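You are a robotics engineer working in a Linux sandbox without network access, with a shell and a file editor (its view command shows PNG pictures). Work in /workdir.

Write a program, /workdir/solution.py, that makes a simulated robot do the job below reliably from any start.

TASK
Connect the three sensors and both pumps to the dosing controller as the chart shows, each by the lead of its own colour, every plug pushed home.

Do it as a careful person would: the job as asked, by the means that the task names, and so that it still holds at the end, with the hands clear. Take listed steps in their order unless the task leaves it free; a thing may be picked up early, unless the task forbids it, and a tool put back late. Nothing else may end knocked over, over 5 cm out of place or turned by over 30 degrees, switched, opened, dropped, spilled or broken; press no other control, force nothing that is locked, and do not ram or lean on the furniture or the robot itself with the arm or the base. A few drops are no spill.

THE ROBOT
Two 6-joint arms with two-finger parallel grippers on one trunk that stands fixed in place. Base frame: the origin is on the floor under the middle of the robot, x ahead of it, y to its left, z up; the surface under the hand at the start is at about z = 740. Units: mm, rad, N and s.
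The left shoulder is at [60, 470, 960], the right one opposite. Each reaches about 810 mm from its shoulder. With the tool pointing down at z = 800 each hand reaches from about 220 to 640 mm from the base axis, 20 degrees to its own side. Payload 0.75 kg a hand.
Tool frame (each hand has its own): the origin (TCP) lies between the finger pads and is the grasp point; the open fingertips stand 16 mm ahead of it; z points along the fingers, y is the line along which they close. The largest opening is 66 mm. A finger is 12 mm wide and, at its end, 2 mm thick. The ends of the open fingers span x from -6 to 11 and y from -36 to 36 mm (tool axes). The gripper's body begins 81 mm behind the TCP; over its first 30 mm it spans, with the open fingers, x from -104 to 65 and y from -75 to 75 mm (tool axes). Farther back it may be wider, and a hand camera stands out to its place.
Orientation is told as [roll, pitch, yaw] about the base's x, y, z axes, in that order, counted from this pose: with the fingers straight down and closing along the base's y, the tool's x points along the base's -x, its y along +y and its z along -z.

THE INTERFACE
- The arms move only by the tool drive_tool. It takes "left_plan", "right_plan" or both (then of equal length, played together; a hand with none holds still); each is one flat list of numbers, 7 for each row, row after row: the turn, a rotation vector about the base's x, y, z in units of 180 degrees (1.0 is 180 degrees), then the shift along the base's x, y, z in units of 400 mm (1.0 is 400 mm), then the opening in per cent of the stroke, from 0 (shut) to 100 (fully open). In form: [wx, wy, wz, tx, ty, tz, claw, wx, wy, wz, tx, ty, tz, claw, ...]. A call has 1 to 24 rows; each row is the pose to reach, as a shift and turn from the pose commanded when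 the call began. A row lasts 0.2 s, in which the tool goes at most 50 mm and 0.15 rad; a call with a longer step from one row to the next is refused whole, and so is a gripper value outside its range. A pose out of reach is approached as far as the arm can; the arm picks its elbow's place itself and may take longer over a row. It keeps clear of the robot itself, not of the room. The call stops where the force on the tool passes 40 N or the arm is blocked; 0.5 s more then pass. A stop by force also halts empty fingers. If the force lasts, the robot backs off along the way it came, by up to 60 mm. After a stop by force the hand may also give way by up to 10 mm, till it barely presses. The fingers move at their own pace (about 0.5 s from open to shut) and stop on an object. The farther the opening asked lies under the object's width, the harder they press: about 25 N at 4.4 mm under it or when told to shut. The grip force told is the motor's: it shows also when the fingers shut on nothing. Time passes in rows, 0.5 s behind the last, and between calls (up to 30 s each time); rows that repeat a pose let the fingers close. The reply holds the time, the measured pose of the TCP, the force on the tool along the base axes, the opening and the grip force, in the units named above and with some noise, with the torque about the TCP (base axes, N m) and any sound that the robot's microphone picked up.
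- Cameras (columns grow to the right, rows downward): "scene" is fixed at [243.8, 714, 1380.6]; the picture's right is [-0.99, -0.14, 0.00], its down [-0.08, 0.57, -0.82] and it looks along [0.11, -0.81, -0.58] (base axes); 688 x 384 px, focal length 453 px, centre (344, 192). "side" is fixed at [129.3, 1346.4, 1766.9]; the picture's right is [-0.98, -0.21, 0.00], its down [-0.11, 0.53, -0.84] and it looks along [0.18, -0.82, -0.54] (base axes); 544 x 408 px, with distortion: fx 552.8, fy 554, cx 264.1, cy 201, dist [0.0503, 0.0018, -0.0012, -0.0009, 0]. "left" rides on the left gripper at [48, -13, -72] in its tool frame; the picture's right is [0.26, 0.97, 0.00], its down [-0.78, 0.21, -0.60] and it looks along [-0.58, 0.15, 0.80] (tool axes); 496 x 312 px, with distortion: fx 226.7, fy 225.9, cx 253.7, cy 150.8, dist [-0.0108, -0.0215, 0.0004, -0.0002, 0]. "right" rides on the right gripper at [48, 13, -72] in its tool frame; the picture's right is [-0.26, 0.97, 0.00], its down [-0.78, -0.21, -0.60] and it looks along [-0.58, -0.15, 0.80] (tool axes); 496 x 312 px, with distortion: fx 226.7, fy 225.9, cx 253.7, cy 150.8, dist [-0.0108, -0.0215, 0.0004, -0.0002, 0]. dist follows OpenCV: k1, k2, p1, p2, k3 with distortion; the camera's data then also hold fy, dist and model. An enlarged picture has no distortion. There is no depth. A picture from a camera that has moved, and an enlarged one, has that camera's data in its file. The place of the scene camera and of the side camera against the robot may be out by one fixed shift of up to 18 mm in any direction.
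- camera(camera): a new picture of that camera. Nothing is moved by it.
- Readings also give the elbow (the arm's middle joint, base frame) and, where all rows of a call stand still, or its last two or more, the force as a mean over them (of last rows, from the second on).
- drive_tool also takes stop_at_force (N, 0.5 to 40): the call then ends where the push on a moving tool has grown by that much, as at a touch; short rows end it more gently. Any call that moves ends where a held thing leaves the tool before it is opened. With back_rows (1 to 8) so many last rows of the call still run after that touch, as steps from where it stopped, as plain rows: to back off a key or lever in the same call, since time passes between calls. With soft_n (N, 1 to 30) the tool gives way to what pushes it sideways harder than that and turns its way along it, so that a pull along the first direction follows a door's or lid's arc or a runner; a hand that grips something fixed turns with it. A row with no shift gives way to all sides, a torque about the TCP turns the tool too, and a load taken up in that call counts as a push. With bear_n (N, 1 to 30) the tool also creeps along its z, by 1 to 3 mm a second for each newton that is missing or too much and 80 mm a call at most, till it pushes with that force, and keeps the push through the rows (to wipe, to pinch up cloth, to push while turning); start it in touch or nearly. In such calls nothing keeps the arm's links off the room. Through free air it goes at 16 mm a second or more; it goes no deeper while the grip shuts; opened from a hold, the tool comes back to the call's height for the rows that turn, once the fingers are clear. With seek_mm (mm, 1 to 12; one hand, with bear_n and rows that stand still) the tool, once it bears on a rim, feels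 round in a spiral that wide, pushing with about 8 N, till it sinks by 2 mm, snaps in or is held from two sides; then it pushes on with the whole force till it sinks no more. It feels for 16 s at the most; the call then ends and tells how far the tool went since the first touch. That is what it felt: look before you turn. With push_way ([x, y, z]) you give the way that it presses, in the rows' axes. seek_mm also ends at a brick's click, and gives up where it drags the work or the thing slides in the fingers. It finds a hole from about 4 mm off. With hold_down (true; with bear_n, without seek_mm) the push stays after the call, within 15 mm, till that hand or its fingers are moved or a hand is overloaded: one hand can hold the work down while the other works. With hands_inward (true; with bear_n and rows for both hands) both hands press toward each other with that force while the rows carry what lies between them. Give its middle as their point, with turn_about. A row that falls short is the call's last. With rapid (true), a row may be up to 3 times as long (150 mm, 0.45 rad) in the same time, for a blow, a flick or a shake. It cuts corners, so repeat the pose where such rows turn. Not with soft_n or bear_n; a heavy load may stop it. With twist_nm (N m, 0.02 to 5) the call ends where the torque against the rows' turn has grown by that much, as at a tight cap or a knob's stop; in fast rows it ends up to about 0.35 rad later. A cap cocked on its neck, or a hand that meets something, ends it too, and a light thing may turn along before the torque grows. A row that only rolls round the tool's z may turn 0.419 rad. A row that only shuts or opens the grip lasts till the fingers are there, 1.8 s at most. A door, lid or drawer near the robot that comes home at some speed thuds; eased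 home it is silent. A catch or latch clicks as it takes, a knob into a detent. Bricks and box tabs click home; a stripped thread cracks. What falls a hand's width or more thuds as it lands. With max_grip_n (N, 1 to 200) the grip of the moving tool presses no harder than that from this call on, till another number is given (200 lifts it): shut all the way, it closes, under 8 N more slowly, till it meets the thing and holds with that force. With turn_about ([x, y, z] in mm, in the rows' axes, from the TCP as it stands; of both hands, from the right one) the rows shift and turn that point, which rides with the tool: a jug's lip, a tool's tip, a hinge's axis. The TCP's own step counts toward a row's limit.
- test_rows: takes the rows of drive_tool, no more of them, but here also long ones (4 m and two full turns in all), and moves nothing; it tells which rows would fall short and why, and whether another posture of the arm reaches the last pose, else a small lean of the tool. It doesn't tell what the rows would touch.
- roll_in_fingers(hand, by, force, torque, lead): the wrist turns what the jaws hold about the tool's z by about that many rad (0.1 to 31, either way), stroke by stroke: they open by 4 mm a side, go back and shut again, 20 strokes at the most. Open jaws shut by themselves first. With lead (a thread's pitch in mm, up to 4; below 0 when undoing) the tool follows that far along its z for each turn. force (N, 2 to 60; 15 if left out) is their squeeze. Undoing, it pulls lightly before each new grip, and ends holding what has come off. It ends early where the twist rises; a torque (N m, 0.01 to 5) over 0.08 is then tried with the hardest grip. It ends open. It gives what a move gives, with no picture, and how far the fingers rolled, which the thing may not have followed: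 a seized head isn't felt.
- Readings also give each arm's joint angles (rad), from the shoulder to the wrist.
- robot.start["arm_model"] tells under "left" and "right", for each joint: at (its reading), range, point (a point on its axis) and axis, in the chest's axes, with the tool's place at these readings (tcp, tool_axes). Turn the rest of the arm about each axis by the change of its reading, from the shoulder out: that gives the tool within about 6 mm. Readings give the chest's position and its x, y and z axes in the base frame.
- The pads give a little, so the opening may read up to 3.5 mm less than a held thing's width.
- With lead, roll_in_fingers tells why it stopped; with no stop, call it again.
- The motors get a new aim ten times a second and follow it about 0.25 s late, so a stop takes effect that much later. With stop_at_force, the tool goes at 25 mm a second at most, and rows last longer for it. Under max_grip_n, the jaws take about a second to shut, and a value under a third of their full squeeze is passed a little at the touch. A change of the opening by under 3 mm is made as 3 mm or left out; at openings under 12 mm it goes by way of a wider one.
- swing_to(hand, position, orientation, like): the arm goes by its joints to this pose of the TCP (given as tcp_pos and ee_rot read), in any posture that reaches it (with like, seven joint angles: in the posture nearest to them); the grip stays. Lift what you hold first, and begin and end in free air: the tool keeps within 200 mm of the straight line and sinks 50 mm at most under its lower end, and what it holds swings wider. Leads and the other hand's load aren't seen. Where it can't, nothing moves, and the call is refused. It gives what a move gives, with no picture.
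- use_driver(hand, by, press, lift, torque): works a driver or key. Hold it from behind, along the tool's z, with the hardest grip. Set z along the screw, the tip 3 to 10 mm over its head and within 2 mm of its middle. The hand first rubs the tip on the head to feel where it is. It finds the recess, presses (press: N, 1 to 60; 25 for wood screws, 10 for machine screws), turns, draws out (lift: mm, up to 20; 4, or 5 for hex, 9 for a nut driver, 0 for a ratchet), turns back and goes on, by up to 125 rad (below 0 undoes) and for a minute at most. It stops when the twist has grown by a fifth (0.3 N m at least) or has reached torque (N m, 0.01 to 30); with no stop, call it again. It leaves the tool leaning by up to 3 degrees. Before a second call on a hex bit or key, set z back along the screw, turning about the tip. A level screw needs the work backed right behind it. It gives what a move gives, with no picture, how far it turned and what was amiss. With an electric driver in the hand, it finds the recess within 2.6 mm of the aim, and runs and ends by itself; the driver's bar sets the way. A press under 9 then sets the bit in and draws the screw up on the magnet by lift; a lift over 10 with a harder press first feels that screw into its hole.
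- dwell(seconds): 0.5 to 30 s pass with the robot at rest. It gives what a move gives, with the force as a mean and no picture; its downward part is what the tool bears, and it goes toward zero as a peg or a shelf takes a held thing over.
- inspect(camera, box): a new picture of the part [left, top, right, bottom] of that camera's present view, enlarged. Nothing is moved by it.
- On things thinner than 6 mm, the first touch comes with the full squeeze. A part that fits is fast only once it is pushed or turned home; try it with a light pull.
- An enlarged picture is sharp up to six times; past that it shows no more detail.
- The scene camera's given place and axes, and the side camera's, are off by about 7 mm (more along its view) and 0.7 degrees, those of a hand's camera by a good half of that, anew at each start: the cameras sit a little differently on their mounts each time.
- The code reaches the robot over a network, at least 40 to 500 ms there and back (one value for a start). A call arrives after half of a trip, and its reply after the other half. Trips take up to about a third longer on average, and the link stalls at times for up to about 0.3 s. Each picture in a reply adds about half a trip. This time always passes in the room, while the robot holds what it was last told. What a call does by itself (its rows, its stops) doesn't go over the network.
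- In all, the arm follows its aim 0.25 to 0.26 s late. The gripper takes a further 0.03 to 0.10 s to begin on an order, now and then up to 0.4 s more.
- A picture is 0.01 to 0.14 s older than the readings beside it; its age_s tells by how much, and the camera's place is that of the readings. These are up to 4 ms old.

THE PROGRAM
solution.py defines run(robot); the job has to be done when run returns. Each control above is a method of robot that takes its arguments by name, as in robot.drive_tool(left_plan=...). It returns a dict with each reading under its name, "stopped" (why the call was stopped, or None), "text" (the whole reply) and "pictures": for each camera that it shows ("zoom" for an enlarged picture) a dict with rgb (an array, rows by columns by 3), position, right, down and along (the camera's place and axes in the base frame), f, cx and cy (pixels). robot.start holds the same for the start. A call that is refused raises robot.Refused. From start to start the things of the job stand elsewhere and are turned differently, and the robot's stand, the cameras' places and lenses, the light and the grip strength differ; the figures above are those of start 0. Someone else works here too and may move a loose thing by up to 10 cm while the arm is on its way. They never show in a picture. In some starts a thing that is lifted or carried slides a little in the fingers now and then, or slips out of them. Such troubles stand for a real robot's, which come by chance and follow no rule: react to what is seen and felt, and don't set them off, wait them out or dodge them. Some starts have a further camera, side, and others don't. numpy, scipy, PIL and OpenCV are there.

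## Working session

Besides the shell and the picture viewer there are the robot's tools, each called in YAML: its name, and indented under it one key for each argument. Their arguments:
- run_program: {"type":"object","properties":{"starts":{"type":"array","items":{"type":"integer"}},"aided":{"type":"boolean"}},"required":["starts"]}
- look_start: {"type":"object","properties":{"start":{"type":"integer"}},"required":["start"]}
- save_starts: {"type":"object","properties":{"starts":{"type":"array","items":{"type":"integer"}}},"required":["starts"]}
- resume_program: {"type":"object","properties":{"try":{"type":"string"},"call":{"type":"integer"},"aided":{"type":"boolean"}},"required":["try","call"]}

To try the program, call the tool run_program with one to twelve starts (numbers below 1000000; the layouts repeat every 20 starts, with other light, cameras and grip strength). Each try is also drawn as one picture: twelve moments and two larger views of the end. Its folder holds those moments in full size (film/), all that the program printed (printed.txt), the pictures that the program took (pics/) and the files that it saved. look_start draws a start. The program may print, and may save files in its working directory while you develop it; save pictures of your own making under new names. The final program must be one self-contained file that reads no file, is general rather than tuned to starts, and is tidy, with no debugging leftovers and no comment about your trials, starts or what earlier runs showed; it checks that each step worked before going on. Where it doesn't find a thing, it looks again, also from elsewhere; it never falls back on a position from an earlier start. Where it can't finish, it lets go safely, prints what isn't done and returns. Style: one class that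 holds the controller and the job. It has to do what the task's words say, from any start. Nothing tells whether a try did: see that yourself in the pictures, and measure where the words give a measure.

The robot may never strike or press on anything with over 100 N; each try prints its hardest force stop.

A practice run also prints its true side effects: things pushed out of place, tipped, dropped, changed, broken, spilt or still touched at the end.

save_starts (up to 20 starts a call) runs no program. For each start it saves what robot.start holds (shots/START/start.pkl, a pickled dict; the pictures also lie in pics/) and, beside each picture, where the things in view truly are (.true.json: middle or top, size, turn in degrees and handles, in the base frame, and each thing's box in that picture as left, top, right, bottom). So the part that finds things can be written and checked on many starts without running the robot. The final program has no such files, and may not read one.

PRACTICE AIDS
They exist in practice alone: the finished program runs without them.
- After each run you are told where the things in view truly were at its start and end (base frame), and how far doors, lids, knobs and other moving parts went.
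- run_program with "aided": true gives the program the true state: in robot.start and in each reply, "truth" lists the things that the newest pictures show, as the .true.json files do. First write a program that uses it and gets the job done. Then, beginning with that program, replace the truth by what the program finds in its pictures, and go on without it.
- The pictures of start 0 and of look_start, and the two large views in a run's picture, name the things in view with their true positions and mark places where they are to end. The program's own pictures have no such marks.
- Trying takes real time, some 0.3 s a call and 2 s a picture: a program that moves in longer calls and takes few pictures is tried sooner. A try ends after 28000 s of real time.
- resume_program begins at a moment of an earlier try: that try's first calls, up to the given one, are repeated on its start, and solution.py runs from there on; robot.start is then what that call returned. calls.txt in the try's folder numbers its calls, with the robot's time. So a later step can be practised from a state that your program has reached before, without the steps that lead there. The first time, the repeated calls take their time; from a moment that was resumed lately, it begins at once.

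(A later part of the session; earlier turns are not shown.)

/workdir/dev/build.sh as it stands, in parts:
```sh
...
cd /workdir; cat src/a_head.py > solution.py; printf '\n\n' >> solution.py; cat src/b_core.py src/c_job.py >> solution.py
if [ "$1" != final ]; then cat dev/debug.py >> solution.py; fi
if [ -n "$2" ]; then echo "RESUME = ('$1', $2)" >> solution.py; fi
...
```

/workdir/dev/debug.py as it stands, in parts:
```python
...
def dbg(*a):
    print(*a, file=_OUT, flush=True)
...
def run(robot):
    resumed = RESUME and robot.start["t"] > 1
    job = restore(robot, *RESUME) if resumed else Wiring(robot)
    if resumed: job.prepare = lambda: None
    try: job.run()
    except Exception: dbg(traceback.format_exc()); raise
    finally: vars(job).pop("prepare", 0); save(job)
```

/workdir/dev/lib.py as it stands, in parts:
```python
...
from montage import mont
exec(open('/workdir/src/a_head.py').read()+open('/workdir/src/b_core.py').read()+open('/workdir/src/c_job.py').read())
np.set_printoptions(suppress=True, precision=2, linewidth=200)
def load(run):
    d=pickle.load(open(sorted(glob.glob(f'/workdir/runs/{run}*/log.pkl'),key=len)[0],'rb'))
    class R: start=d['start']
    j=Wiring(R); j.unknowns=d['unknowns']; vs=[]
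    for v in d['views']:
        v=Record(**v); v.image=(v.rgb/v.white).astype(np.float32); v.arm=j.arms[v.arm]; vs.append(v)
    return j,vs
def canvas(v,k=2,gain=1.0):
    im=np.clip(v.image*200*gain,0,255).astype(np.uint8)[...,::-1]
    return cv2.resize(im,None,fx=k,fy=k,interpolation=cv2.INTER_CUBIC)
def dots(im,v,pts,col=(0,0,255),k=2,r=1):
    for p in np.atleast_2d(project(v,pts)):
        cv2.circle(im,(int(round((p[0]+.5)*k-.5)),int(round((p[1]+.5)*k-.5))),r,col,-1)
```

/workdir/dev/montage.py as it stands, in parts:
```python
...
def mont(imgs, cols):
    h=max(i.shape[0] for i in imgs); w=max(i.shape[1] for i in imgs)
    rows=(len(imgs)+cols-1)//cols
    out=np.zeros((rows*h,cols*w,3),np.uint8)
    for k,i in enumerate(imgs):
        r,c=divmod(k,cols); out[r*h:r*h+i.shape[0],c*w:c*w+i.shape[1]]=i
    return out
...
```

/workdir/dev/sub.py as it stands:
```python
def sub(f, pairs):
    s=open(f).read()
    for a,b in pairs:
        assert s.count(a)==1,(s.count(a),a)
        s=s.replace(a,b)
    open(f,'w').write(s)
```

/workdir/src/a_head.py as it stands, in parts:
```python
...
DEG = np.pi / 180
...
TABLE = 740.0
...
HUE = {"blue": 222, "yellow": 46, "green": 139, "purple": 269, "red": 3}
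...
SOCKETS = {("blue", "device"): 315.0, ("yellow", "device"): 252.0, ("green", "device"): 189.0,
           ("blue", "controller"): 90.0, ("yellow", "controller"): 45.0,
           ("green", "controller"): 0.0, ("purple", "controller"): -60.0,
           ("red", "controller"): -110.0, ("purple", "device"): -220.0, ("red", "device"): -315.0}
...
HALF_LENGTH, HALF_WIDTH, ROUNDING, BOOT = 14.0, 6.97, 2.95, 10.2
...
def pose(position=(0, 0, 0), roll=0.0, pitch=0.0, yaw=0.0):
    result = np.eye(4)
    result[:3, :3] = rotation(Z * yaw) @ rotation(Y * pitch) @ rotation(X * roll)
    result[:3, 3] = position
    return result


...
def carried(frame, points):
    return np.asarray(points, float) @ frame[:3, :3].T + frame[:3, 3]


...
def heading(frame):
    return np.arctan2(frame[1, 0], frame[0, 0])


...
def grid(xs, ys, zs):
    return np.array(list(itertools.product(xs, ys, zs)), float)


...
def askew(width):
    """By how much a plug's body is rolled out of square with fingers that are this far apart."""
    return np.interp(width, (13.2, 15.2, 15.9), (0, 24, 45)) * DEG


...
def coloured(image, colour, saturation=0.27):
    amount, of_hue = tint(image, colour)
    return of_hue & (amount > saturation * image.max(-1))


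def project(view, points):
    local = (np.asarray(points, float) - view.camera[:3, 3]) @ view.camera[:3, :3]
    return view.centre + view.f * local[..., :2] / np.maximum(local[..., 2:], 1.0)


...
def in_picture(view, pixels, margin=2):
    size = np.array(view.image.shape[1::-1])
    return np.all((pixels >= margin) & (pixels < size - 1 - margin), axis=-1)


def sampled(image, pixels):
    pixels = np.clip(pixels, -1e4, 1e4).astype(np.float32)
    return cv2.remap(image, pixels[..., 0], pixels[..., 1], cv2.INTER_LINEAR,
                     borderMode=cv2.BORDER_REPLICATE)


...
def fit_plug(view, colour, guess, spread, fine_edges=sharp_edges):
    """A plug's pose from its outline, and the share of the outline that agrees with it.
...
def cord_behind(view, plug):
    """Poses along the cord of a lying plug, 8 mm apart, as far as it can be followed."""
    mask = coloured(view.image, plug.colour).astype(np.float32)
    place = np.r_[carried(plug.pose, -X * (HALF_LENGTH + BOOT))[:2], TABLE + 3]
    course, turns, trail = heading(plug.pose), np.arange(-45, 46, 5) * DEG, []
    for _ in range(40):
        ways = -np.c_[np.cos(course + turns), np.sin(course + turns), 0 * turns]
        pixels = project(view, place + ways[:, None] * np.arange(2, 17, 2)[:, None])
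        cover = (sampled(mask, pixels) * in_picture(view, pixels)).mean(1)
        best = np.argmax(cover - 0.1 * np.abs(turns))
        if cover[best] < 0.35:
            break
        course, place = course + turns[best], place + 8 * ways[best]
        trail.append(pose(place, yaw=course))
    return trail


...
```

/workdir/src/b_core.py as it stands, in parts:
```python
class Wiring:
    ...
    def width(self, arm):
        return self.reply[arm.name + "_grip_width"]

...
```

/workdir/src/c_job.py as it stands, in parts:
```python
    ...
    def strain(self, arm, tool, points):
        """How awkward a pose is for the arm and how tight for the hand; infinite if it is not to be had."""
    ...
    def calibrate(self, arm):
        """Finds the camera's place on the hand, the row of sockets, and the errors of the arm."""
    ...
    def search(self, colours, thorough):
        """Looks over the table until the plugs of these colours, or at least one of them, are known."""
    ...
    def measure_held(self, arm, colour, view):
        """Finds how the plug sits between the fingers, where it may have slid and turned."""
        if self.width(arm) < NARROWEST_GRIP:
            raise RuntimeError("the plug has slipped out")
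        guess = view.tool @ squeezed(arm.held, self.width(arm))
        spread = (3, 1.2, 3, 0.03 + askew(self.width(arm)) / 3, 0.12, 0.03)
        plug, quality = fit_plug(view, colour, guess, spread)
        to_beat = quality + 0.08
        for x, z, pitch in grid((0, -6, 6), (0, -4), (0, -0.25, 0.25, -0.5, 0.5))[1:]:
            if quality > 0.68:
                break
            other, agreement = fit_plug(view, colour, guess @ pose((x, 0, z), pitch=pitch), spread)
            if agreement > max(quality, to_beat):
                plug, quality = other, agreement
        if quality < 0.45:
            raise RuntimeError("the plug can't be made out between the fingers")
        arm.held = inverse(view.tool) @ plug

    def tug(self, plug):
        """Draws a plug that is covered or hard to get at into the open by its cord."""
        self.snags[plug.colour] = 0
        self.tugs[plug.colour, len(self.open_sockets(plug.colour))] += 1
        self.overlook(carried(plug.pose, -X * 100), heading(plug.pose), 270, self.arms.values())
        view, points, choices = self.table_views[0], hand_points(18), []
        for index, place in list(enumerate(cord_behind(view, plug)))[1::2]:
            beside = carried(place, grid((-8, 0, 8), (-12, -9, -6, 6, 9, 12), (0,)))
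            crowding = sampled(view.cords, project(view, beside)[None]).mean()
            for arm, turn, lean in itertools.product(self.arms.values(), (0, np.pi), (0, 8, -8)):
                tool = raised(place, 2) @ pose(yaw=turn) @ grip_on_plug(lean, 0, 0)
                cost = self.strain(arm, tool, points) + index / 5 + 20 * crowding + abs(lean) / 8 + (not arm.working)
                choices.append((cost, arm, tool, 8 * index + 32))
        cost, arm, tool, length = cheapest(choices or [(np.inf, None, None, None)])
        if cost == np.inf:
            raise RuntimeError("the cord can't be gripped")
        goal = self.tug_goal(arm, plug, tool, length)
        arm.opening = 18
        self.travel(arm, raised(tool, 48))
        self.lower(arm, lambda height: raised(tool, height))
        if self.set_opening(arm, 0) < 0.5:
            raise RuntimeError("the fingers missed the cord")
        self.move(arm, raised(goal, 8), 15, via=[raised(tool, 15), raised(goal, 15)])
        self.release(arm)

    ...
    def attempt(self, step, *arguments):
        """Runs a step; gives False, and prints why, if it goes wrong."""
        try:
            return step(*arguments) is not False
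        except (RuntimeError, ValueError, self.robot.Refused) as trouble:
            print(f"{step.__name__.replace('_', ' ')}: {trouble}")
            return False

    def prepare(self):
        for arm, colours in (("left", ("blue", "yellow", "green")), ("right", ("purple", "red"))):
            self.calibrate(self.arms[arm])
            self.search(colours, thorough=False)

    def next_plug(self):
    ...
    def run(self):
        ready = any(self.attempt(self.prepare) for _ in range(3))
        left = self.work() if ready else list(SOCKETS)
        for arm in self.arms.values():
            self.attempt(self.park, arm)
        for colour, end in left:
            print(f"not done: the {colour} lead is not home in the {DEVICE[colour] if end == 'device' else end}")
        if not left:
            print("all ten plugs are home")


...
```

View /workdir/dev/m.png

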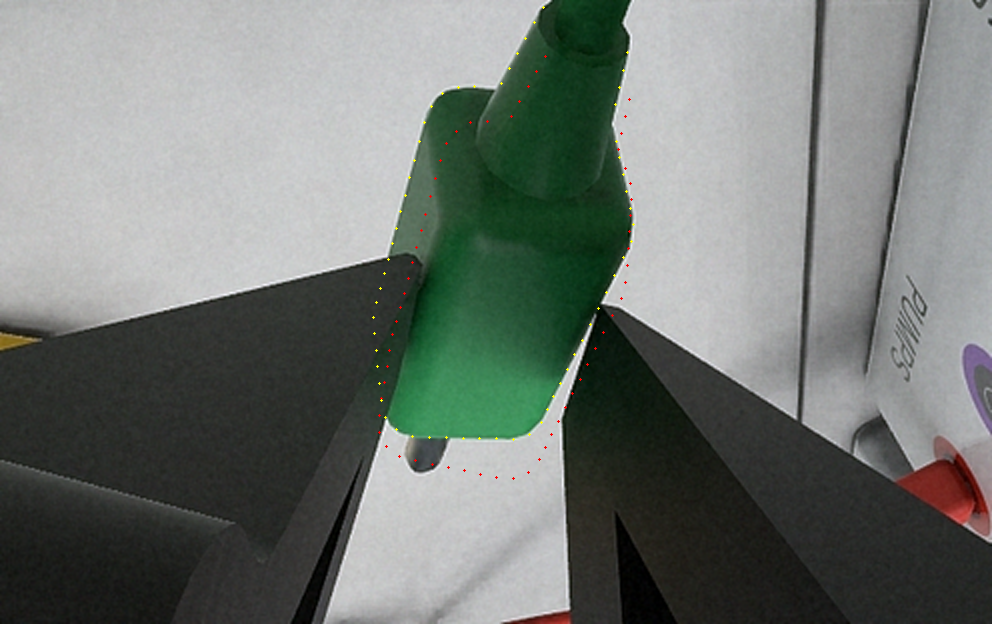

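```bash
cd /workdir; python3 - <<'EOF'
exec(open('dev/sub.py').read())
sub('src/c_job.py',[('''        spread = (3, 1.2, 3, 0.03 + askew(self.width(arm)) / 3, 0.12, 0.03)
        plug, quality = fit_plug(view, colour, guess, spread)
        to_beat = quality + 0.08
        for x, z, pitch in grid((0, -6, 6), (0, -4), (0, -0.25, 0.25, -0.5, 0.5))[1:]:
            if quality > 0.68:
                break
            other, agreement = fit_plug(view, colour, guess @ pose((x, 0, z), pitch=pitch), spread)
''','''        plug, quality = fit_plug(view, colour, guess, (3, 1.2, 3, 0.03 + askew(self.width(arm)) / 3, 0.12, 0.03))
        to_beat = quality + 0.08
        for x, z, pitch in grid((0, -6, 6), (0, -4), (0, -0.25, 0.25, -0.5, 0.5)):
            if quality > 0.68:
                break
            other, agreement = fit_plug(view, colour, guess @ pose((x, 0, z), pitch=pitch), (3, 1.2, 3, 0.15, 0.12, 0.03))
'''),
('''        for index, place in list(enumerate(cord_behind(view, plug)))[1::2]:
''','''        for length, place in cord_behind(view, plug):
'''),
('''                cost = self.strain(arm, tool, points) + index / 5 + 20 * crowding + abs(lean) / 8 + (not arm.working)
                choices.append((cost, arm, tool, 8 * index + 32))
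''','''                cost = self.strain(arm, tool, points) + length / 40 + 20 * crowding + abs(lean) / 8 + (not arm.working)
                choices.append((cost, arm, tool, length))
''')])
sub('src/a_head.py',[('''    """Poses along the cord of a lying plug, 8 mm apart, as far as it can be followed."""
    mask = coloured(view.image, plug.colour).astype(np.float32)
    place = np.r_[carried(plug.pose, -X * (HALF_LENGTH + BOOT))[:2], TABLE + 3]
    course, turns, trail = heading(plug.pose), np.arange(-45, 46, 5) * DEG, []
    for _ in range(40):
        ways = -np.c_[np.cos(course + turns), np.sin(course + turns), 0 * turns]
        pixels = project(view, place + ways[:, None] * np.arange(2, 17, 2)[:, None])
        cover = (sampled(mask, pixels) * in_picture(view, pixels)).mean(1)
        best = np.argmax(cover - 0.1 * np.abs(turns))
        if cover[best] < 0.35:
            break
        course, place = course + turns[best], place + 8 * ways[best]
        trail.append(pose(place, yaw=course))
    return trail
''','''    """Bare places along the cord of a lying plug, as (length of cord, pose), as far as it can be followed."""
    mask = coloured(view.image, plug.colour).astype(np.float32)
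    place = np.r_[carried(plug.pose, -X * (HALF_LENGTH + BOOT))[:2], TABLE + 3]
    course, turns, trail, hidden = heading(plug.pose), np.arange(-45, 46, 5) * DEG, [], 0
    for length in range(32, 352, 8):
        ways = -np.c_[np.cos(course + turns), np.sin(course + turns), 0 * turns]
        pixels = project(view, place + ways[:, None] * np.arange(2, 17, 2)[:, None])
        cover = (sampled(mask, pixels) * in_picture(view, pixels)).mean(1)
        best = np.argmax(cover - 0.1 * np.abs(turns))
        hidden = hidden + 1 if cover[best] < 0.35 else 0
        if hidden > 5:
            break
        course, place = course + turns[best], place + 8 * ways[best]
        if cover[best] > 0.6 and length % 16:
            trail.append((length, pose(place, yaw=course)))
    return trail
''')])
EOF
cat > dev/t47.py <<'EOF'
exec(open('/workdir/dev/lib.py').read())
import re
ims=[]
for d in sorted(glob.glob('/workdir/runs/01[5-9]*')):
    try: L=open(d+'/dbg.txt').read().split('\n')
    except: continue
    for i,l in enumerate(L):
        m=re.match(r' TUG c(\d+) (\w\w)\((\S+?),(\S+?),(\S+) h(\S+)',l)
        if m:
            run=d.split('/')[-1]; j,vs=load(run); v=[v for v in vs if v.call>int(m[1])][0]
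            col=[c for c in HUE if c[:2]==m[2]][0]; p=Record(colour=col,pose=pose([float(m[k]) for k in (3,4,5)],yaw=float(m[6])*DEG))
            tr=cord_behind(v,p); print(run,m[1],len(tr),[t[0] for t in tr][:3])
            im=canvas(v,2)
            if tr: dots(im,v,[t[1][:3,3] for t in tr],(0,0,255),2,3)
            dots(im,v,p.pose[:3,3],(255,255,255),2,3)
            c=(project(v,carried(p.pose,-X*60))*2).astype(int); x0=np.clip(c[0]-250,0,992-500); y0=np.clip(c[1]-200,0,624-400); ims.append(im[y0:y0+400,x0:x0+500].copy())
cv2.imwrite('dev/m.png',mont(ims[:9],3))
EOF
python3 dev/t47.py
```

```text
015_start7 354 11 [40, 56, 72]
016_start17 78 10 [40, 56, 72]
016_start17 162 8 [40, 56, 72]
019_start26 325 11 [40, 56, 72]
019_start27 328 7 [56, 72, 88]
019_start27 334 8 [56, 72, 88]
019_start33 356 10 [40, 56, 72]
019_start36 200 10 [40, 56, 72]
```

View /workdir/dev/m.png

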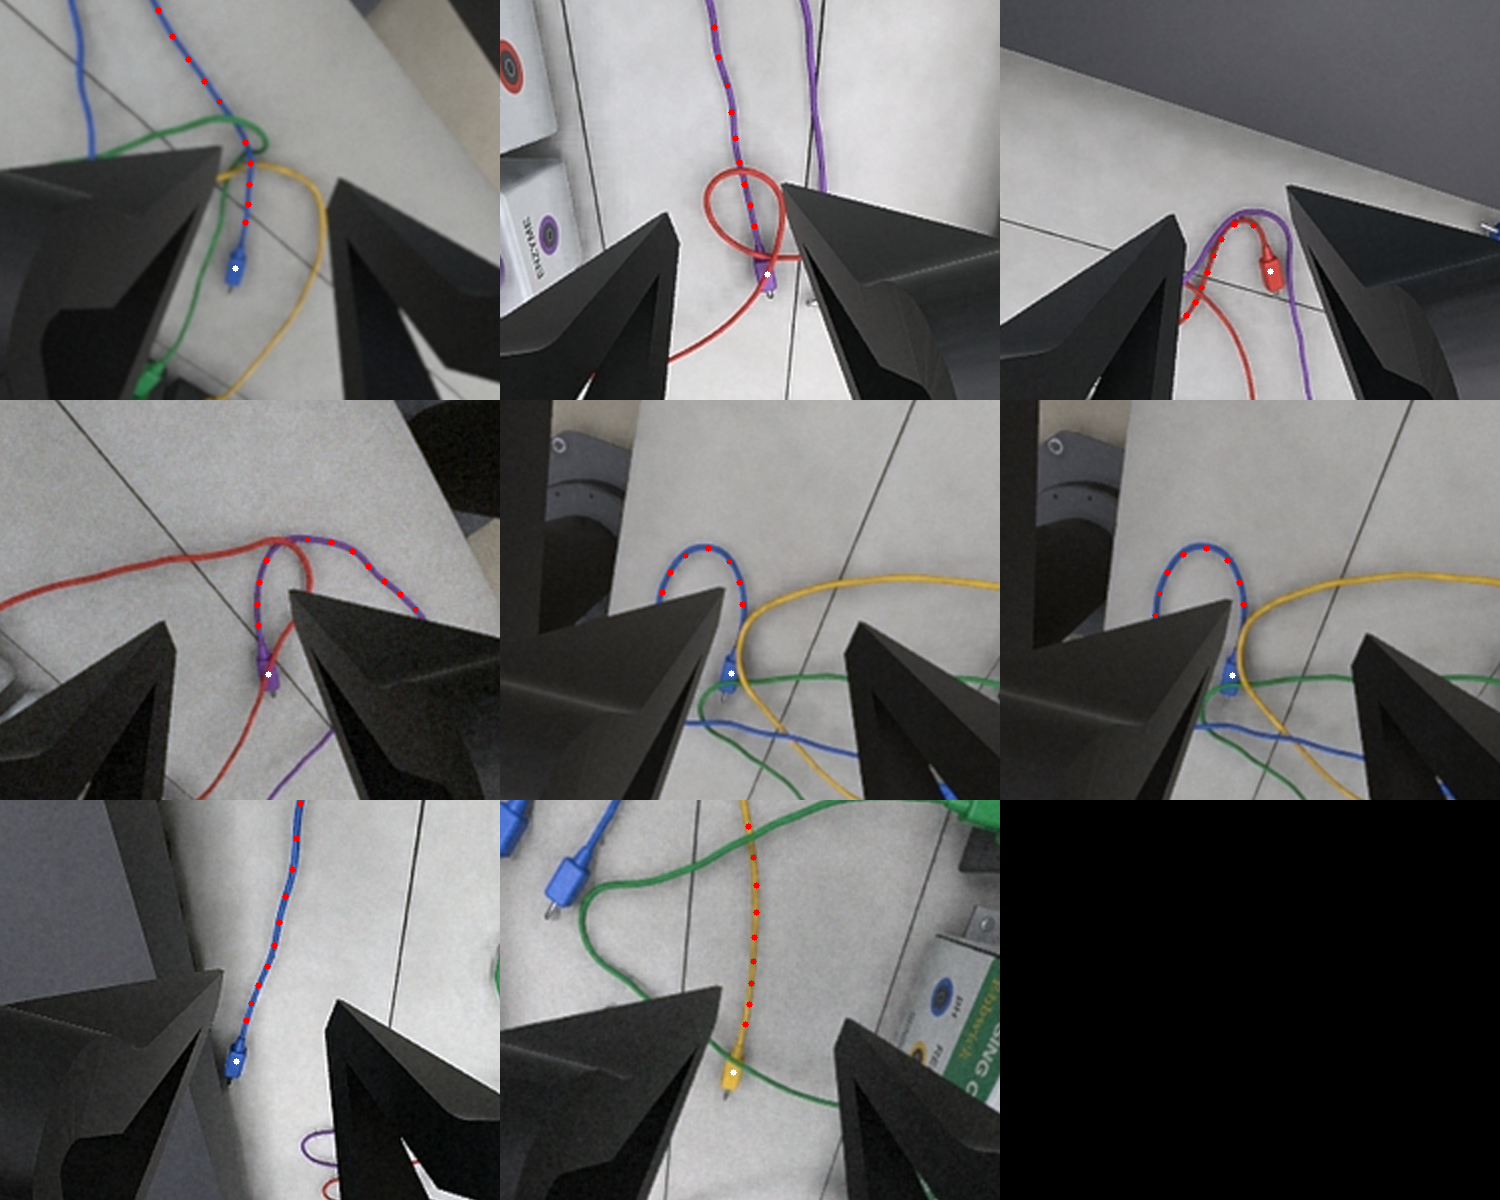

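```bash
cd /workdir; python3 - <<'EOF'
exec(open('dev/sub.py').read())
sub('src/c_job.py',[('''    def prepare(self):
        for arm, colours in (("left", ("blue", "yellow", "green")), ("right", ("purple", "red"))):
            self.calibrate(self.arms[arm])
            self.search(colours, thorough=False)
''','''    def prepare(self, first):
        """Calibrates each arm, and has it look for the leads of the devices on its side."""
        for side in (first, -first):
            self.calibrate(next(arm for arm in self.arms.values() if arm.side == side))
            self.search([colour for colour in HUE if SOCKETS[colour, "device"] * side > 0], thorough=False)
'''),
('any(self.attempt(self.prepare) for _ in range(3))','any(self.attempt(self.prepare, first) for first in (1, -1, 1, -1))')])
sub('dev/debug.py',[('job.prepare = lambda: None','job.prepare = lambda *a: None')])
EOF
dev/build.sh dev; python3 dev/t5.py 2>&1 | tail -3
```

```text
check: the plug can't be made out between the fingers
check: the plug can't be made out between the fingers
[('red', 'device'), ('purple', 'device'), ('red', 'controller'), ('purple', 'controller'), ('green', 'controller'), ('yellow', 'controller'), ('blue', 'controller'), ('green', 'device'), ('yellow', 'device'), ('blue', 'device')] 25.850991010665894 467
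```

run_program:
  starts: [20,46,238,234,276,51,218,207,75,94,216,267]

```text
start 20: the program ran to its end; ended at 507 s after 386 calls; force stops 1, the hardest at 40 N; side effects: none; picture: runs/027_start20/film.png
truly, at the start (base frame, mm): blue lead middle [322.0, 122.0, 744.0]; blue plug middle [255.0, -3.0, 747.0], turned 136.0 degrees; blue plug middle [294.0, -11.0, 747.0], turned -164.0 degrees; yellow lead middle [344.0, 140.0, 745.0]; yellow plug middle [347.0, 0.0, 747.0], turned -61.0 degrees; yellow plug middle [385.0, 8.0, 747.0], turned -67.0 degrees; green lead middle [400.0, 179.0, 745.0]; green plug middle [438.0, 44.0, 747.0], turned 14.0 degrees; green plug middle [477.0, 61.0, 747.0], turned 26.0 degrees; purple lead middle [377.0, -227.0, 743.0]; purple plug middle [314.0, -103.0, 747.0], turned 117.0 degrees; purple plug middle [353.0, -94.0, 747.0], turned -50.0 degrees; red lead middle [438.0, -288.0, 744.0]; red plug middle [439.0, -151.0, 747.0], turned -129.0 degrees; red plug middle [478.0, -156.0, 747.0], turned 177.0 degrees
truly, at the end (base frame, mm): blue lead middle [418.0, 193.0, 778.0]; blue plug middle [518.0, 100.0, 785.0], turned 83.0 degrees; blue plug middle [518.0, 325.0, 785.0], turned 87.0 degrees; yellow lead middle [417.0, 172.0, 772.0]; yellow plug middle [518.0, 56.0, 785.0], turned 89.0 degrees; yellow plug middle [518.0, 262.0, 785.0], turned 95.0 degrees; green lead middle [417.0, 159.0, 758.0]; green plug middle [518.0, 11.0, 785.0], turned 90.0 degrees; green plug middle [518.0, 199.0, 785.0], turned -108.0 degrees; purple lead middle [387.0, -132.0, 763.0]; purple plug middle [515.0, -50.0, 786.0], turned 105.0 degrees; purple plug middle [516.0, -210.0, 785.0], turned -179.0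 degrees; red lead middle [394.0, -208.0, 761.0]; red plug middle [515.0, -100.0, 786.0], turned -156.0 degrees; red plug middle [516.0, -305.0, 785.0], turned 174.0 degrees
all ten plugs are home

start 46: the program ran to its end; ended at 508 s after 402 calls; force stops 0; side effects: none; picture: runs/027_start46/film.png
truly, at the start (base frame, mm): blue lead middle [441.0, 344.0, 743.0]; blue plug middle [412.0, 207.0, 747.0], turned -120.0 degrees; blue plug middle [452.0, 205.0, 747.0], turned -82.0 degrees; yellow lead middle [289.0, 237.0, 743.0]; yellow plug middle [318.0, 101.0, 747.0], turned -55.0 degrees; yellow plug middle [356.0, 115.0, 747.0], turned -41.0 degrees; green lead middle [469.0, 187.0, 743.0]; green plug middle [450.0, 56.0, 747.0], turned -117.0 degrees; green plug middle [489.0, 46.0, 747.0], turned 23.0 degrees; purple lead middle [268.0, -187.0, 743.0]; purple plug middle [335.0, -69.0, 747.0], turned -123.0 degrees; purple plug middle [367.0, -91.0, 747.0], turned 52.0 degrees; red lead middle [313.0, -100.0, 744.0]; red plug middle [362.0, 25.0, 747.0], turned -86.0 degrees; red plug middle [401.0, 10.0, 747.0], turned 61.0 degrees
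truly, at the end (base frame, mm): blue lead middle [403.0, 258.0, 761.0]; blue plug middle [518.0, 150.0, 785.0], turned 89.0 degrees; blue plug middle [518.0, 375.0, 785.0], turned -90.0 degrees; yellow lead middle [391.0, 210.0, 763.0]; yellow plug middle [518.0, 105.0, 785.0], turned 46.0 degrees; yellow plug middle [518.0, 312.0, 785.0], turned 94.0 degrees; green lead middle [410.0, 203.0, 763.0]; green plug middle [518.0, 60.0, 785.0], turned 92.0 degrees; green plug middle [518.0, 249.0, 785.0], turned 90.0 degrees; purple lead middle [387.0, -76.0, 761.0]; purple plug middle [516.0, 0.0, 785.0], turned 92.0 degrees; purple plug middle [515.0, -160.0, 785.0], turned -131.0 degrees; red lead middle [391.0, -158.0, 762.0]; red plug middle [515.0, -51.0, 785.0], turned 90.0 degrees; red plug middle [515.0, -254.0, 784.0], turned -18.0 degrees
all ten plugs are home

start 238: the program ran to its end; ended at 487 s after 373 calls; force stops 0; side effects: none; picture: runs/027_start238/film.png
truly, at the start (base frame, mm): blue lead middle [372.0, 263.0, 744.0]; blue plug middle [294.0, 147.0, 747.0], turned -151.0 degrees; blue plug middle [330.0, 130.0, 747.0], turned -112.0 degrees; yellow lead middle [312.0, 146.0, 745.0]; yellow plug middle [303.0, 7.0, 747.0], turned 103.0 degrees; yellow plug middle [343.0, 12.0, 747.0], turned 86.0 degrees; green lead middle [407.0, 140.0, 743.0]; green plug middle [413.0, 0.0, 747.0], turned -5.0 degrees; green plug middle [452.0, 9.0, 747.0], turned -91.0 degrees; purple lead middle [279.0, -309.0, 743.0]; purple plug middle [317.0, -177.0, 747.0], turned -57.0 degrees; purple plug middle [353.0, -194.0, 747.0], turned -48.0 degrees; red lead middle [508.0, -331.0, 743.0]; red plug middle [467.0, -212.0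, 747.0], turned 160.0 degrees; red plug middle [502.0, -191.0, 747.0], turned 97.0 degrees
truly, at the end (base frame, mm): blue lead middle [395.0, 168.0, 759.0]; blue plug middle [518.0, 50.0, 785.0], turned 90.0 degrees; blue plug middle [518.0, 275.0, 785.0], turned 173.0 degrees; yellow lead middle [440.0, 153.0, 768.0]; yellow plug middle [518.0, 5.0, 785.0], turned 90.0 degrees; yellow plug middle [518.0, 212.0, 785.0], turned 90.0 degrees; green lead middle [402.0, 66.0, 763.0]; green plug middle [518.0, -40.0, 785.0], turned 90.0 degrees; green plug middle [518.0, 149.0, 785.0], turned 95.0 degrees; purple lead middle [387.0, -187.0, 762.0]; purple plug middle [516.0, -100.0, 786.0], turned -125.0 degrees; purple plug middle [515.0, -260.0, 785.0], turned 168.0 degrees; red lead middle [394.0, -236.0, 763.0]; red plug middle [516.0, -150.0, 784.0], turned 52.0 degrees; red plug middle [516.0, -355.0, 785.0], turned 108.0 degrees
all ten plugs are home

start 234: the program ran to its end; ended at 483 s after 377 calls; force stops 0; side effects: none; picture: runs/027_start234/film.png
truly, at the start (base frame, mm): blue lead middle [287.0, 157.0, 744.0]; blue plug middle [206.0, 39.0, 747.0], turned -39.0 degrees; blue plug middle [243.0, 27.0, 747.0], turned -118.0 degrees; yellow lead middle [293.0, 141.0, 744.0]; yellow plug middle [290.0, 2.0, 747.0], turned 86.0 degrees; yellow plug middle [330.0, 7.0, 747.0], turned -63.0 degrees; green lead middle [389.0, 97.0, 743.0]; green plug middle [381.0, -42.0, 747.0], turned -97.0 degrees; green plug middle [421.0, -39.0, 747.0], turned -79.0 degrees; purple lead middle [359.0, -263.0, 743.0]; purple plug middle [265.0, -164.0, 747.0], turned 146.0 degrees; purple plug middle [297.0, -140.0, 747.0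], turned 75.0 degrees; red lead middle [323.0, -308.0, 744.0]; red plug middle [349.0, -175.0, 747.0], turned -109.0 degrees; red plug middle [387.0, -185.0, 747.0], turned -113.0 degrees
truly, at the end (base frame, mm): blue lead middle [389.0, 170.0, 767.0]; blue plug middle [468.0, 50.0, 785.0], turned 89.0 degrees; blue plug middle [468.0, 275.0, 785.0], turned -90.0 degrees; yellow lead middle [389.0, 130.0, 775.0]; yellow plug middle [468.0, 5.0, 785.0], turned 89.0 degrees; yellow plug middle [468.0, 212.0, 785.0], turned 89.0 degrees; green lead middle [396.0, 109.0, 775.0]; green plug middle [468.0, -39.0, 785.0], turned 89.0 degrees; green plug middle [468.0, 149.0, 785.0], turned 98.0 degrees; purple lead middle [338.0, -181.0, 763.0]; purple plug middle [466.0, -100.0, 785.0], turned -179.0 degrees; purple plug middle [466.0, -260.0, 785.0], turned -164.0 degrees; red lead middle [342.0, -258.0, 761.0]; red plug middle [466.0, -150.0, 785.0], turned -60.0 degrees; red plug middle [466.0, -355.0, 785.0], turned -89.0 degrees
all ten plugs are home

start 276: the program ran to its end; ended at 520 s after 408 calls; force stops 0; side effects: none; picture: runs/027_start276/film.png
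truly, at the start (base frame, mm): blue lead middle [294.0, 245.0, 743.0]; blue plug middle [204.0, 138.0, 747.0], turned -148.0 degrees; blue plug middle [238.0, 117.0, 747.0], turned -119.0 degrees; yellow lead middle [369.0, 136.0, 743.0]; yellow plug middle [356.0, -2.0, 747.0], turned 101.0 degrees; yellow plug middle [396.0, 1.0, 747.0], turned 92.0 degrees; green lead middle [411.0, 275.0, 743.0]; green plug middle [383.0, 144.0, 747.0], turned 82.0 degrees; green plug middle [422.0, 134.0, 747.0], turned 93.0 degrees; purple lead middle [235.0, -115.0, 743.0]; purple plug middle [256.0, 21.0, 747.0], turned -50.0 degrees; purple plug middle [294.0, 9.0, 747.0], turned -41.0 degrees; red lead middle [367.0, -286.0, 743.0]; red plug middle [407.0, -154.0, 747.0], turned -118.0 degrees; red plug middle [443.0, -171.0, 747.0], turned -125.0 degrees
truly, at the end (base frame, mm): blue lead middle [344.0, 211.0, 764.0]; blue plug middle [468.0, 100.0, 785.0], turned 87.0 degrees; blue plug middle [468.0, 325.0, 785.0], turned -90.0 degrees; yellow lead middle [352.0, 188.0, 759.0]; yellow plug middle [468.0, 55.0, 785.0], turned -68.0 degrees; yellow plug middle [468.0, 262.0, 785.0], turned -78.0 degrees; green lead middle [340.0, 97.0, 761.0]; green plug middle [468.0, 10.0, 785.0], turned 92.0 degrees; green plug middle [468.0, 199.0, 785.0], turned -91.0 degrees; purple lead middle [337.0, -131.0, 762.0]; purple plug middle [466.0, -50.0, 785.0], turned 94.0 degrees; purple plug middle [466.0, -210.0, 785.0], turned -62.0 degrees; red lead middle [342.0, -207.0, 760.0]; red plug middle [466.0, -100.0, 785.0], turned 59.0 degrees; red plug middle [466.0, -305.0, 786.0], turned -138.0 degrees
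all ten plugs are home

start 51: the program ran to its end; ended at 541 s after 397 calls; force stops 0; side effects: none; picture: runs/027_start51/film.png
truly, at the start (base frame, mm): blue lead middle [277.0, 38.0, 743.0]; blue plug middle [247.0, -99.0, 747.0], turned -121.0 degrees; blue plug middle [287.0, -102.0, 747.0], turned -92.0 degrees; yellow lead middle [400.0, 38.0, 744.0]; yellow plug middle [337.0, -83.0, 747.0], turned 82.0 degrees; yellow plug middle [375.0, -96.0, 747.0], turned 44.0 degrees; green lead middle [377.0, 130.0, 743.0]; green plug middle [366.0, -9.0, 747.0], turned 95.0 degrees; green plug middle [406.0, -7.0, 747.0], turned -85.0 degrees; purple lead middle [290.0, -321.0, 743.0]; purple plug middle [249.0, -190.0, 747.0], turned -23.0 degrees; purple plug middle [289.0, -183.0, 747.0], turned -15.0 degrees; red lead middle [430.0, -363.0, 743.0]; red plug middle [400.0, -234.0, 747.0], turned 114.0 degrees; red plug middle [439.0, -224.0, 747.0], turned 92.0 degrees
truly, at the end (base frame, mm): blue lead middle [350.0, 100.0, 759.0]; blue plug middle [468.0, 0.0, 785.0], turned 85.0 degrees; blue plug middle [468.0, 225.0, 785.0], turned 38.0 degrees; yellow lead middle [402.0, 77.0, 767.0]; yellow plug middle [468.0, -45.0, 785.0], turned 90.0 degrees; yellow plug middle [468.0, 162.0, 785.0], turned -34.0 degrees; green lead middle [354.0, 33.0, 764.0]; green plug middle [468.0, -90.0, 785.0], turned -47.0 degrees; green plug middle [468.0, 99.0, 785.0], turned -121.0 degrees; purple lead middle [337.0, -231.0, 763.0]; purple plug middle [466.0, -150.0, 786.0], turned -156.0 degrees; purple plug middle [466.0, -310.0, 785.0], turned -96.0 degrees; red lead middle [418.0, -301.0, 757.0]; red plug middle [466.0,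 -200.0, 785.0], turned 163.0 degrees; red plug middle [466.0, -405.0, 785.0], turned -88.0 degrees
all ten plugs are home

start 218: the program ran to its end; ended at 559 s after 406 calls; force stops 2, the hardest at 40 N; side effects: none; picture: runs/027_start218/film.png
truly, at the start (base frame, mm): blue lead middle [372.0, 262.0, 744.0]; blue plug middle [294.0, 147.0, 747.0], turned -151.0 degrees; blue plug middle [330.0, 129.0, 747.0], turned -112.0 degrees; yellow lead middle [312.0, 145.0, 745.0]; yellow plug middle [303.0, 7.0, 747.0], turned 103.0 degrees; yellow plug middle [343.0, 12.0, 747.0], turned 86.0 degrees; green lead middle [407.0, 140.0, 743.0]; green plug middle [413.0, 0.0, 747.0], turned -5.0 degrees; green plug middle [452.0, 8.0, 747.0], turned -91.0 degrees; purple lead middle [278.0, -309.0, 743.0]; purple plug middle [317.0, -177.0, 747.0], turned -57.0 degrees; purple plug middle [353.0, -194.0, 747.0], turned -48.0 degrees; red lead middle [508.0, -331.0, 743.0]; red plug middle [467.0, -212.0, 747.0], turned 160.0 degrees; red plug middle [502.0, -191.0, 747.0], turned 97.0 degrees; lead chart middle [778.0, -108.0, 873.0], turned -103.0 degrees
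truly, at the end (base frame, mm): blue lead middle [400.0, 160.0, 766.0]; blue plug middle [518.0, 50.0, 785.0], turned 84.0 degrees; blue plug middle [518.0, 275.0, 785.0], turned -129.0 degrees; yellow lead middle [392.0, 117.0, 762.0]; yellow plug middle [518.0, 5.0, 785.0], turned 90.0 degrees; yellow plug middle [517.0, 212.0, 785.0], turned -112.0 degrees; green lead middle [394.0, 62.0, 763.0]; green plug middle [517.0, -40.0, 785.0], turned 90.0 degrees; green plug middle [518.0, 149.0, 785.0], turned 66.0 degrees; purple lead middle [387.0, -188.0, 762.0]; purple plug middle [516.0, -100.0, 785.0], turned -146.0 degrees; purple plug middle [516.0, -260.0, 785.0], turned -155.0 degrees; red lead middle [393.0, -237.0, 764.0]; red plug middle [515.0, -151.0, 785.0], turned -39.0 degrees; red plug middle [515.0, -355.0, 786.0], turned 104.0 degrees
all ten plugs are home

start 207: the program ran to its end; ended at 644 s after 408 calls; force stops 0; side effects: none; picture: runs/027_start207/film.png
truly, at the start (base frame, mm): blue lead middle [292.0, 282.0, 743.0]; blue plug middle [254.0, 148.0, 747.0], turned -172.0 degrees; blue plug middle [294.0, 142.0, 747.0], turned 95.0 degrees; yellow lead middle [285.0, 147.0, 747.0]; yellow plug middle [292.0, 9.0, 747.0], turned 123.0 degrees; yellow plug middle [331.0, 17.0, 747.0], turned 96.0 degrees; green lead middle [418.0, 181.0, 743.0]; green plug middle [416.0, 41.0, 747.0], turned -95.0 degrees; green plug middle [456.0, 46.0, 747.0], turned -76.0 degrees; purple lead middle [274.0, -261.0, 743.0]; purple plug middle [316.0, -130.0, 747.0], turned -58.0 degrees; purple plug middle [352.0, -148.0, 747.0], turned -50.0 degrees; red lead middle [367.0, -245.0, 743.0]; red plug middle [420.0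, -118.0, 747.0], turned -124.0 degrees; red plug middle [455.0, -139.0, 747.0], turned -131.0 degrees
truly, at the end (base frame, mm): blue lead middle [396.0, 218.0, 763.0]; blue plug middle [518.0, 100.0, 785.0], turned -53.0 degrees; blue plug middle [518.0, 325.0, 785.0], turned 3.0 degrees; yellow lead middle [390.0, 160.0, 764.0]; yellow plug middle [518.0, 55.0, 785.0], turned 90.0 degrees; yellow plug middle [518.0, 262.0, 785.0], turned 121.0 degrees; green lead middle [390.0, 105.0, 761.0]; green plug middle [518.0, 10.0, 785.0], turned 89.0 degrees; green plug middle [518.0, 199.0, 785.0], turned 85.0 degrees; purple lead middle [388.0, -130.0, 763.0]; purple plug middle [515.0, -50.0, 786.0], turned 105.0 degrees; purple plug middle [516.0, -210.0, 785.0], turned -164.0 degrees; red lead middle [391.0, -203.0, 761.0]; red plug middle [516.0, -100.0, 785.0], turned -87.0 degrees; red plug middle [516.0, -305.0, 785.0], turned -98.0 degrees
all ten plugs are home

start 75: the program ran to its end; ended at 530 s after 374 calls; force stops 0; side effects: none; picture: runs/027_start75/film.png
truly, at the start (base frame, mm): blue lead middle [342.0, 59.0, 746.0]; blue plug middle [252.0, -43.0, 747.0], turned -131.0 degrees; blue plug middle [284.0, -66.0, 747.0], turned 62.0 degrees; yellow lead middle [298.0, 180.0, 743.0]; yellow plug middle [301.0, 41.0, 747.0], turned -166.0 degrees; yellow plug middle [341.0, 48.0, 747.0], turned -51.0 degrees; green lead middle [498.0, 176.0, 743.0]; green plug middle [447.0, 57.0, 747.0], turned -108.0 degrees; green plug middle [480.0, 35.0, 747.0], turned 88.0 degrees; purple lead middle [354.0, -258.0, 743.0]; purple plug middle [330.0, -123.0, 747.0], turned -31.0 degrees; purple plug middle [370.0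, -122.0, 747.0], turned -22.0 degrees; red lead middle [415.0, -168.0, 743.0]; red plug middle [384.0, -32.0, 747.0], turned 94.0 degrees; red plug middle [424.0, -35.0, 747.0], turned 71.0 degrees; lead chart middle [748.0, -75.0, 873.0], turned -82.0 degrees
truly, at the end (base frame, mm): blue lead middle [444.0, 192.0, 763.0]; blue plug middle [518.0, 100.0, 785.0], turned 133.0 degrees; blue plug middle [518.0, 325.0, 785.0], turned 57.0 degrees; yellow lead middle [392.0, 159.0, 762.0]; yellow plug middle [518.0, 55.0, 785.0], turned 88.0 degrees; yellow plug middle [518.0, 262.0, 785.0], turned 24.0 degrees; green lead middle [394.0, 101.0, 763.0]; green plug middle [518.0, 10.0, 785.0], turned 90.0 degrees; green plug middle [518.0, 199.0, 785.0], turned 95.0 degrees; purple lead middle [387.0, -132.0, 763.0]; purple plug middle [516.0, -50.0, 785.0], turned 94.0 degrees; purple plug middle [516.0, -210.0, 785.0], turned -167.0 degrees; red lead middle [454.0, -231.0, 767.0]; red plug middle [516.0, -100.0, 785.0], turned -145.0 degrees; red plug middle [516.0, -305.0, 785.0], turned 155.0 degrees
all ten plugs are home

start 94: the program ran to its end; ended at 486 s after 378 calls; force stops 0; side effects: none; picture: runs/027_start94/film.png
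truly, at the start (base frame, mm): blue lead middle [287.0, 157.0, 744.0]; blue plug middle [206.0, 39.0, 747.0], turned -39.0 degrees; blue plug middle [243.0, 27.0, 747.0], turned -118.0 degrees; yellow lead middle [293.0, 141.0, 744.0]; yellow plug middle [290.0, 2.0, 747.0], turned 86.0 degrees; yellow plug middle [330.0, 7.0, 747.0], turned -63.0 degrees; green lead middle [389.0, 97.0, 743.0]; green plug middle [381.0, -42.0, 747.0], turned -97.0 degrees; green plug middle [421.0, -39.0, 747.0], turned -79.0 degrees; purple lead middle [359.0, -263.0, 743.0]; purple plug middle [265.0, -164.0, 747.0], turned 146.0 degrees; purple plug middle [297.0, -140.0, 747.0], turned 75.0 degrees; red lead middle [323.0, -308.0, 744.0]; red plug middle [349.0, -175.0, 747.0], turned -109.0 degrees; red plug middle [387.0, -185.0, 747.0], turned -113.0 degrees
truly, at the end (base frame, mm): blue lead middle [391.0, 169.0, 763.0]; blue plug middle [468.0, 50.0, 785.0], turned 84.0 degrees; blue plug middle [467.0, 275.0, 785.0], turned -88.0 degrees; yellow lead middle [393.0, 132.0, 772.0]; yellow plug middle [468.0, 5.0, 785.0], turned 89.0 degrees; yellow plug middle [468.0, 212.0, 785.0], turned 64.0 degrees; green lead middle [410.0, 104.0, 780.0]; green plug middle [468.0, -40.0, 785.0], turned 90.0 degrees; green plug middle [468.0, 149.0, 785.0], turned 130.0 degrees; purple lead middle [338.0, -181.0, 763.0]; purple plug middle [466.0, -100.0, 786.0], turned -170.0 degrees; purple plug middle [465.0, -260.0, 786.0], turned -174.0 degrees; red lead middle [342.0, -258.0, 761.0]; red plug middle [466.0, -150.0, 785.0], turned -84.0 degrees; red plug middle [466.0, -355.0, 785.0], turned -93.0 degrees
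all ten plugs are home

start 216: the program ran to its end; ended at 500 s after 393 calls; force stops 0; side effects: none; picture: runs/027_start216/film.png
truly, at the start (base frame, mm): blue lead middle [294.0, 245.0, 743.0]; blue plug middle [204.0, 138.0, 747.0], turned -148.0 degrees; blue plug middle [238.0, 117.0, 747.0], turned -119.0 degrees; yellow lead middle [369.0, 136.0, 743.0]; yellow plug middle [356.0, -2.0, 747.0], turned 101.0 degrees; yellow plug middle [396.0, 1.0, 747.0], turned 92.0 degrees; green lead middle [411.0, 275.0, 743.0]; green plug middle [383.0, 144.0, 747.0], turned 82.0 degrees; green plug middle [422.0, 133.0, 747.0], turned 93.0 degrees; purple lead middle [235.0, -115.0, 743.0]; purple plug middle [256.0, 21.0, 747.0], turned -50.0 degrees; purple plug middle [294.0, 9.0, 747.0], turned -41.0 degrees; red lead middle [367.0, -286.0, 743.0]; red plug middle [407.0, -155.0, 747.0], turned -118.0 degrees; red plug middle [443.0, -172.0, 747.0], turned -125.0 degrees
truly, at the end (base frame, mm): blue lead middle [344.0, 210.0, 764.0]; blue plug middle [468.0, 100.0, 785.0], turned -37.0 degrees; blue plug middle [467.0, 325.0, 785.0], turned -89.0 degrees; yellow lead middle [353.0, 189.0, 758.0]; yellow plug middle [468.0, 55.0, 785.0], turned -79.0 degrees; yellow plug middle [468.0, 262.0, 785.0], turned -97.0 degrees; green lead middle [340.0, 97.0, 761.0]; green plug middle [468.0, 10.0, 785.0], turned 88.0 degrees; green plug middle [468.0, 199.0, 785.0], turned 101.0 degrees; purple lead middle [337.0, -132.0, 763.0]; purple plug middle [466.0, -50.0, 785.0], turned 95.0 degrees; purple plug middle [465.0, -210.0, 786.0], turned -160.0 degrees; red lead middle [343.0, -211.0, 760.0]; red plug middle [466.0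, -100.0, 785.0], turned 175.0 degrees; red plug middle [466.0, -305.0, 785.0], turned 91.0 degrees
all ten plugs are home

start 267: the program ran to its end; ended at 515 s after 397 calls; force stops 1, the hardest at 40 N; side effects: none; picture: runs/027_start267/film.png
truly, at the start (base frame, mm): blue lead middle [292.0, 282.0, 743.0]; blue plug middle [254.0, 148.0, 747.0], turned -172.0 degrees; blue plug middle [294.0, 142.0, 747.0], turned 95.0 degrees; yellow lead middle [285.0, 147.0, 747.0]; yellow plug middle [292.0, 9.0, 747.0], turned 123.0 degrees; yellow plug middle [331.0, 17.0, 747.0], turned 96.0 degrees; green lead middle [418.0, 181.0, 743.0]; green plug middle [416.0, 41.0, 747.0], turned -95.0 degrees; green plug middle [456.0, 46.0, 747.0], turned -76.0 degrees; purple lead middle [275.0, -261.0, 743.0]; purple plug middle [316.0, -130.0, 747.0], turned -58.0 degrees; purple plug middle [352.0, -147.0, 747.0], turned -50.0 degrees; red lead middle [367.0, -244.0, 743.0]; red plug middle [420.0, -118.0, 747.0], turned -124.0 degrees; red plug middle [455.0, -139.0, 747.0], turned -131.0 degrees
truly, at the end (base frame, mm): blue lead middle [396.0, 218.0, 763.0]; blue plug middle [518.0, 100.0, 785.0], turned 88.0 degrees; blue plug middle [518.0, 325.0, 785.0], turned -65.0 degrees; yellow lead middle [390.0, 160.0, 764.0]; yellow plug middle [517.0, 55.0, 785.0], turned 89.0 degrees; yellow plug middle [518.0, 262.0, 785.0], turned -92.0 degrees; green lead middle [390.0, 107.0, 761.0]; green plug middle [518.0, 10.0, 785.0], turned 89.0 degrees; green plug middle [518.0, 199.0, 785.0], turned 163.0 degrees; purple lead middle [388.0, -128.0, 762.0]; purple plug middle [516.0, -50.0, 786.0], turned 99.0 degrees; purple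 plug middle [516.0, -210.0, 785.0], turned 136.0 degrees; red lead middle [391.0, -204.0, 761.0]; red plug middle [515.0, -101.0, 785.0], turned -48.0 degrees; red plug middle [515.0, -305.0, 785.0], turned -150.0 degrees
all ten plugs are home
```

```bash
cd /workdir; cat > dev/s.sh <<'EOF'
#!/bin/bash
python3 /workdir/dev/sum.py $1 | sed 's/the force on the tool passed its limi[^]]*//g' | cut -c1-330 | grep -vE '^c[0-9]+ \w+ \w \([^)]*\) l\S+ t\S+ \$\S+( w1[0-9.]+)? P[0-9]+\+ (gap|...)=-?0\.[0-9]$' | grep -v '^$' | grep -vE '^CHECK c[0-9]+ t\S+( ...=-?0\.[0-9]){10}$'
EOF
chmod +x dev/s.sh; dev/s.sh 027
```

```text
===== 027_start20
c318 blc l (260,7 h-121 c0.0) l0 t22 $0.9 [!40N] P6- [SHED c343] P9+ gap=-0.6
CHECK c365 t480.6 bld=-0.1 yed=0.0 grd=-0.1 blc=-0.7 yec=-0.4 grc=-0.5 puc=-1.1 rec=-0.6 pud=-0.4 red=-0.4
END plugged 10 setbacks {} calls 387 t 507.0 wall 870 cpu 30
===== 027_start207
c335 bld l (309,131 h-86 c1.0C) l0 t22 $2.3 [TUG c337 bl(310,131,747 h-87 q0.62 c0.5C*)] [tug left [296.9 201.3 755. ] to [296.9 291.3 755. ] length 72]
END plugged 10 setbacks {} calls 409 t 643.5 wall 940 cpu 36
===== 027_start216
mount left False [0. 0. 0.]
c194 yec l (356,5 h-95 c0.1) l0 t22 $2.0 [TUG c196 ye(356,5,747 h-95 q0.86 c0.8C*)] [tug left [359.9  45.  755. ] to [299.9 105.  755. ] length 40]
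END plugged 10 setbacks {} calls 394 t 499.6 wall 802 cpu 33
===== 027_start218
c263 blc l (348,136 h-85 c1.1) l0 t22 $1.6 w14.9 [CAUGHT v66] [TUG c274 bl(348,135,747 h-86 q1.00 c1.2)] [tug left [354.9 221.3 755. ] to [264.9 281.3 755. ] length 88] [!40N]
c353 blc l (313,211 h-47 c0.0) l-8 t32 $3.2 [!40N] P10+ gap=-0.4
END plugged 10 setbacks {} calls 407 t 558.4 wall 963 cpu 31
===== 027_start234
END plugged 10 setbacks {} calls 378 t 482.8 wall 887 cpu 31
===== 027_start238
c68 red r (509,-187 h68 c0.0) l-32 t17 $9.2 w15.4 P6+ gap=None
END plugged 10 setbacks {} calls 374 t 487.3 wall 880 cpu 30
===== 027_start267
c326 bld l (310,132 h-89 c0.9C) l0 t22 $2.2 [TUG c328 bl(310,132,746 h-89 q0.59 c0.4C*)] [tug left [299.4 202.3 755. ] to [299.4 292.3 755. ] length 72]
c346 bld l (322,223 h-80 c0.0) l-8 t22 $1.2 [!40N] P8+ gap=-0.1
END plugged 10 setbacks {} calls 398 t 515.3 wall 778 cpu 36
===== 027_start276
c195 yec l (353,0 h-98 c0.1) l0 t22 $2.1 [TUG c197 ye(353,-0,746 h-98 q0.87 c0.7C*)] [tug left [358.7  39.7 755. ] to [298.7  99.7 755. ] length 40]
c344 blc N (181,158 h-123 c0.0) None [TUG c344 bl(181,158,745 h-123 q0.87 c0.0*)] [tug left [230.4 230.7 756.4] to [350.4 200.7 756.4] length 88]
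END plugged 10 setbacks {'blue': 0.5} calls 409 t 520.4 wall 794 cpu 36
===== 027_start46
c296 pud r (370,-90 h52 c1.1) l0 t17 $0.3 [CAUGHT v74] [TUG c307 pu(371,-89,746 h52 q0.72 c1.1)] [tug right [ 336.3 -133.9  755. ] to [ 306.3 -193.9  755. ] length 56]
END plugged 10 setbacks {} calls 403 t 508.1 wall 804 cpu 35
===== 027_start51
c199 grc l (366,-5 h-85 c0.3) l0 t22 $10.0 [LAY c210 grc]
END plugged 10 setbacks {} calls 398 t 540.6 wall 789 cpu 34
===== 027_start75
END plugged 10 setbacks {} calls 375 t 529.7 wall 788 cpu 30
===== 027_start94
c230 bld l (252,35 h-124 c0.0) l0 t22 $0.8 P9+ gap=1.3 gap=0.7
END plugged 10 setbacks {} calls 379 t 485.6 wall 802 cpu 33
```

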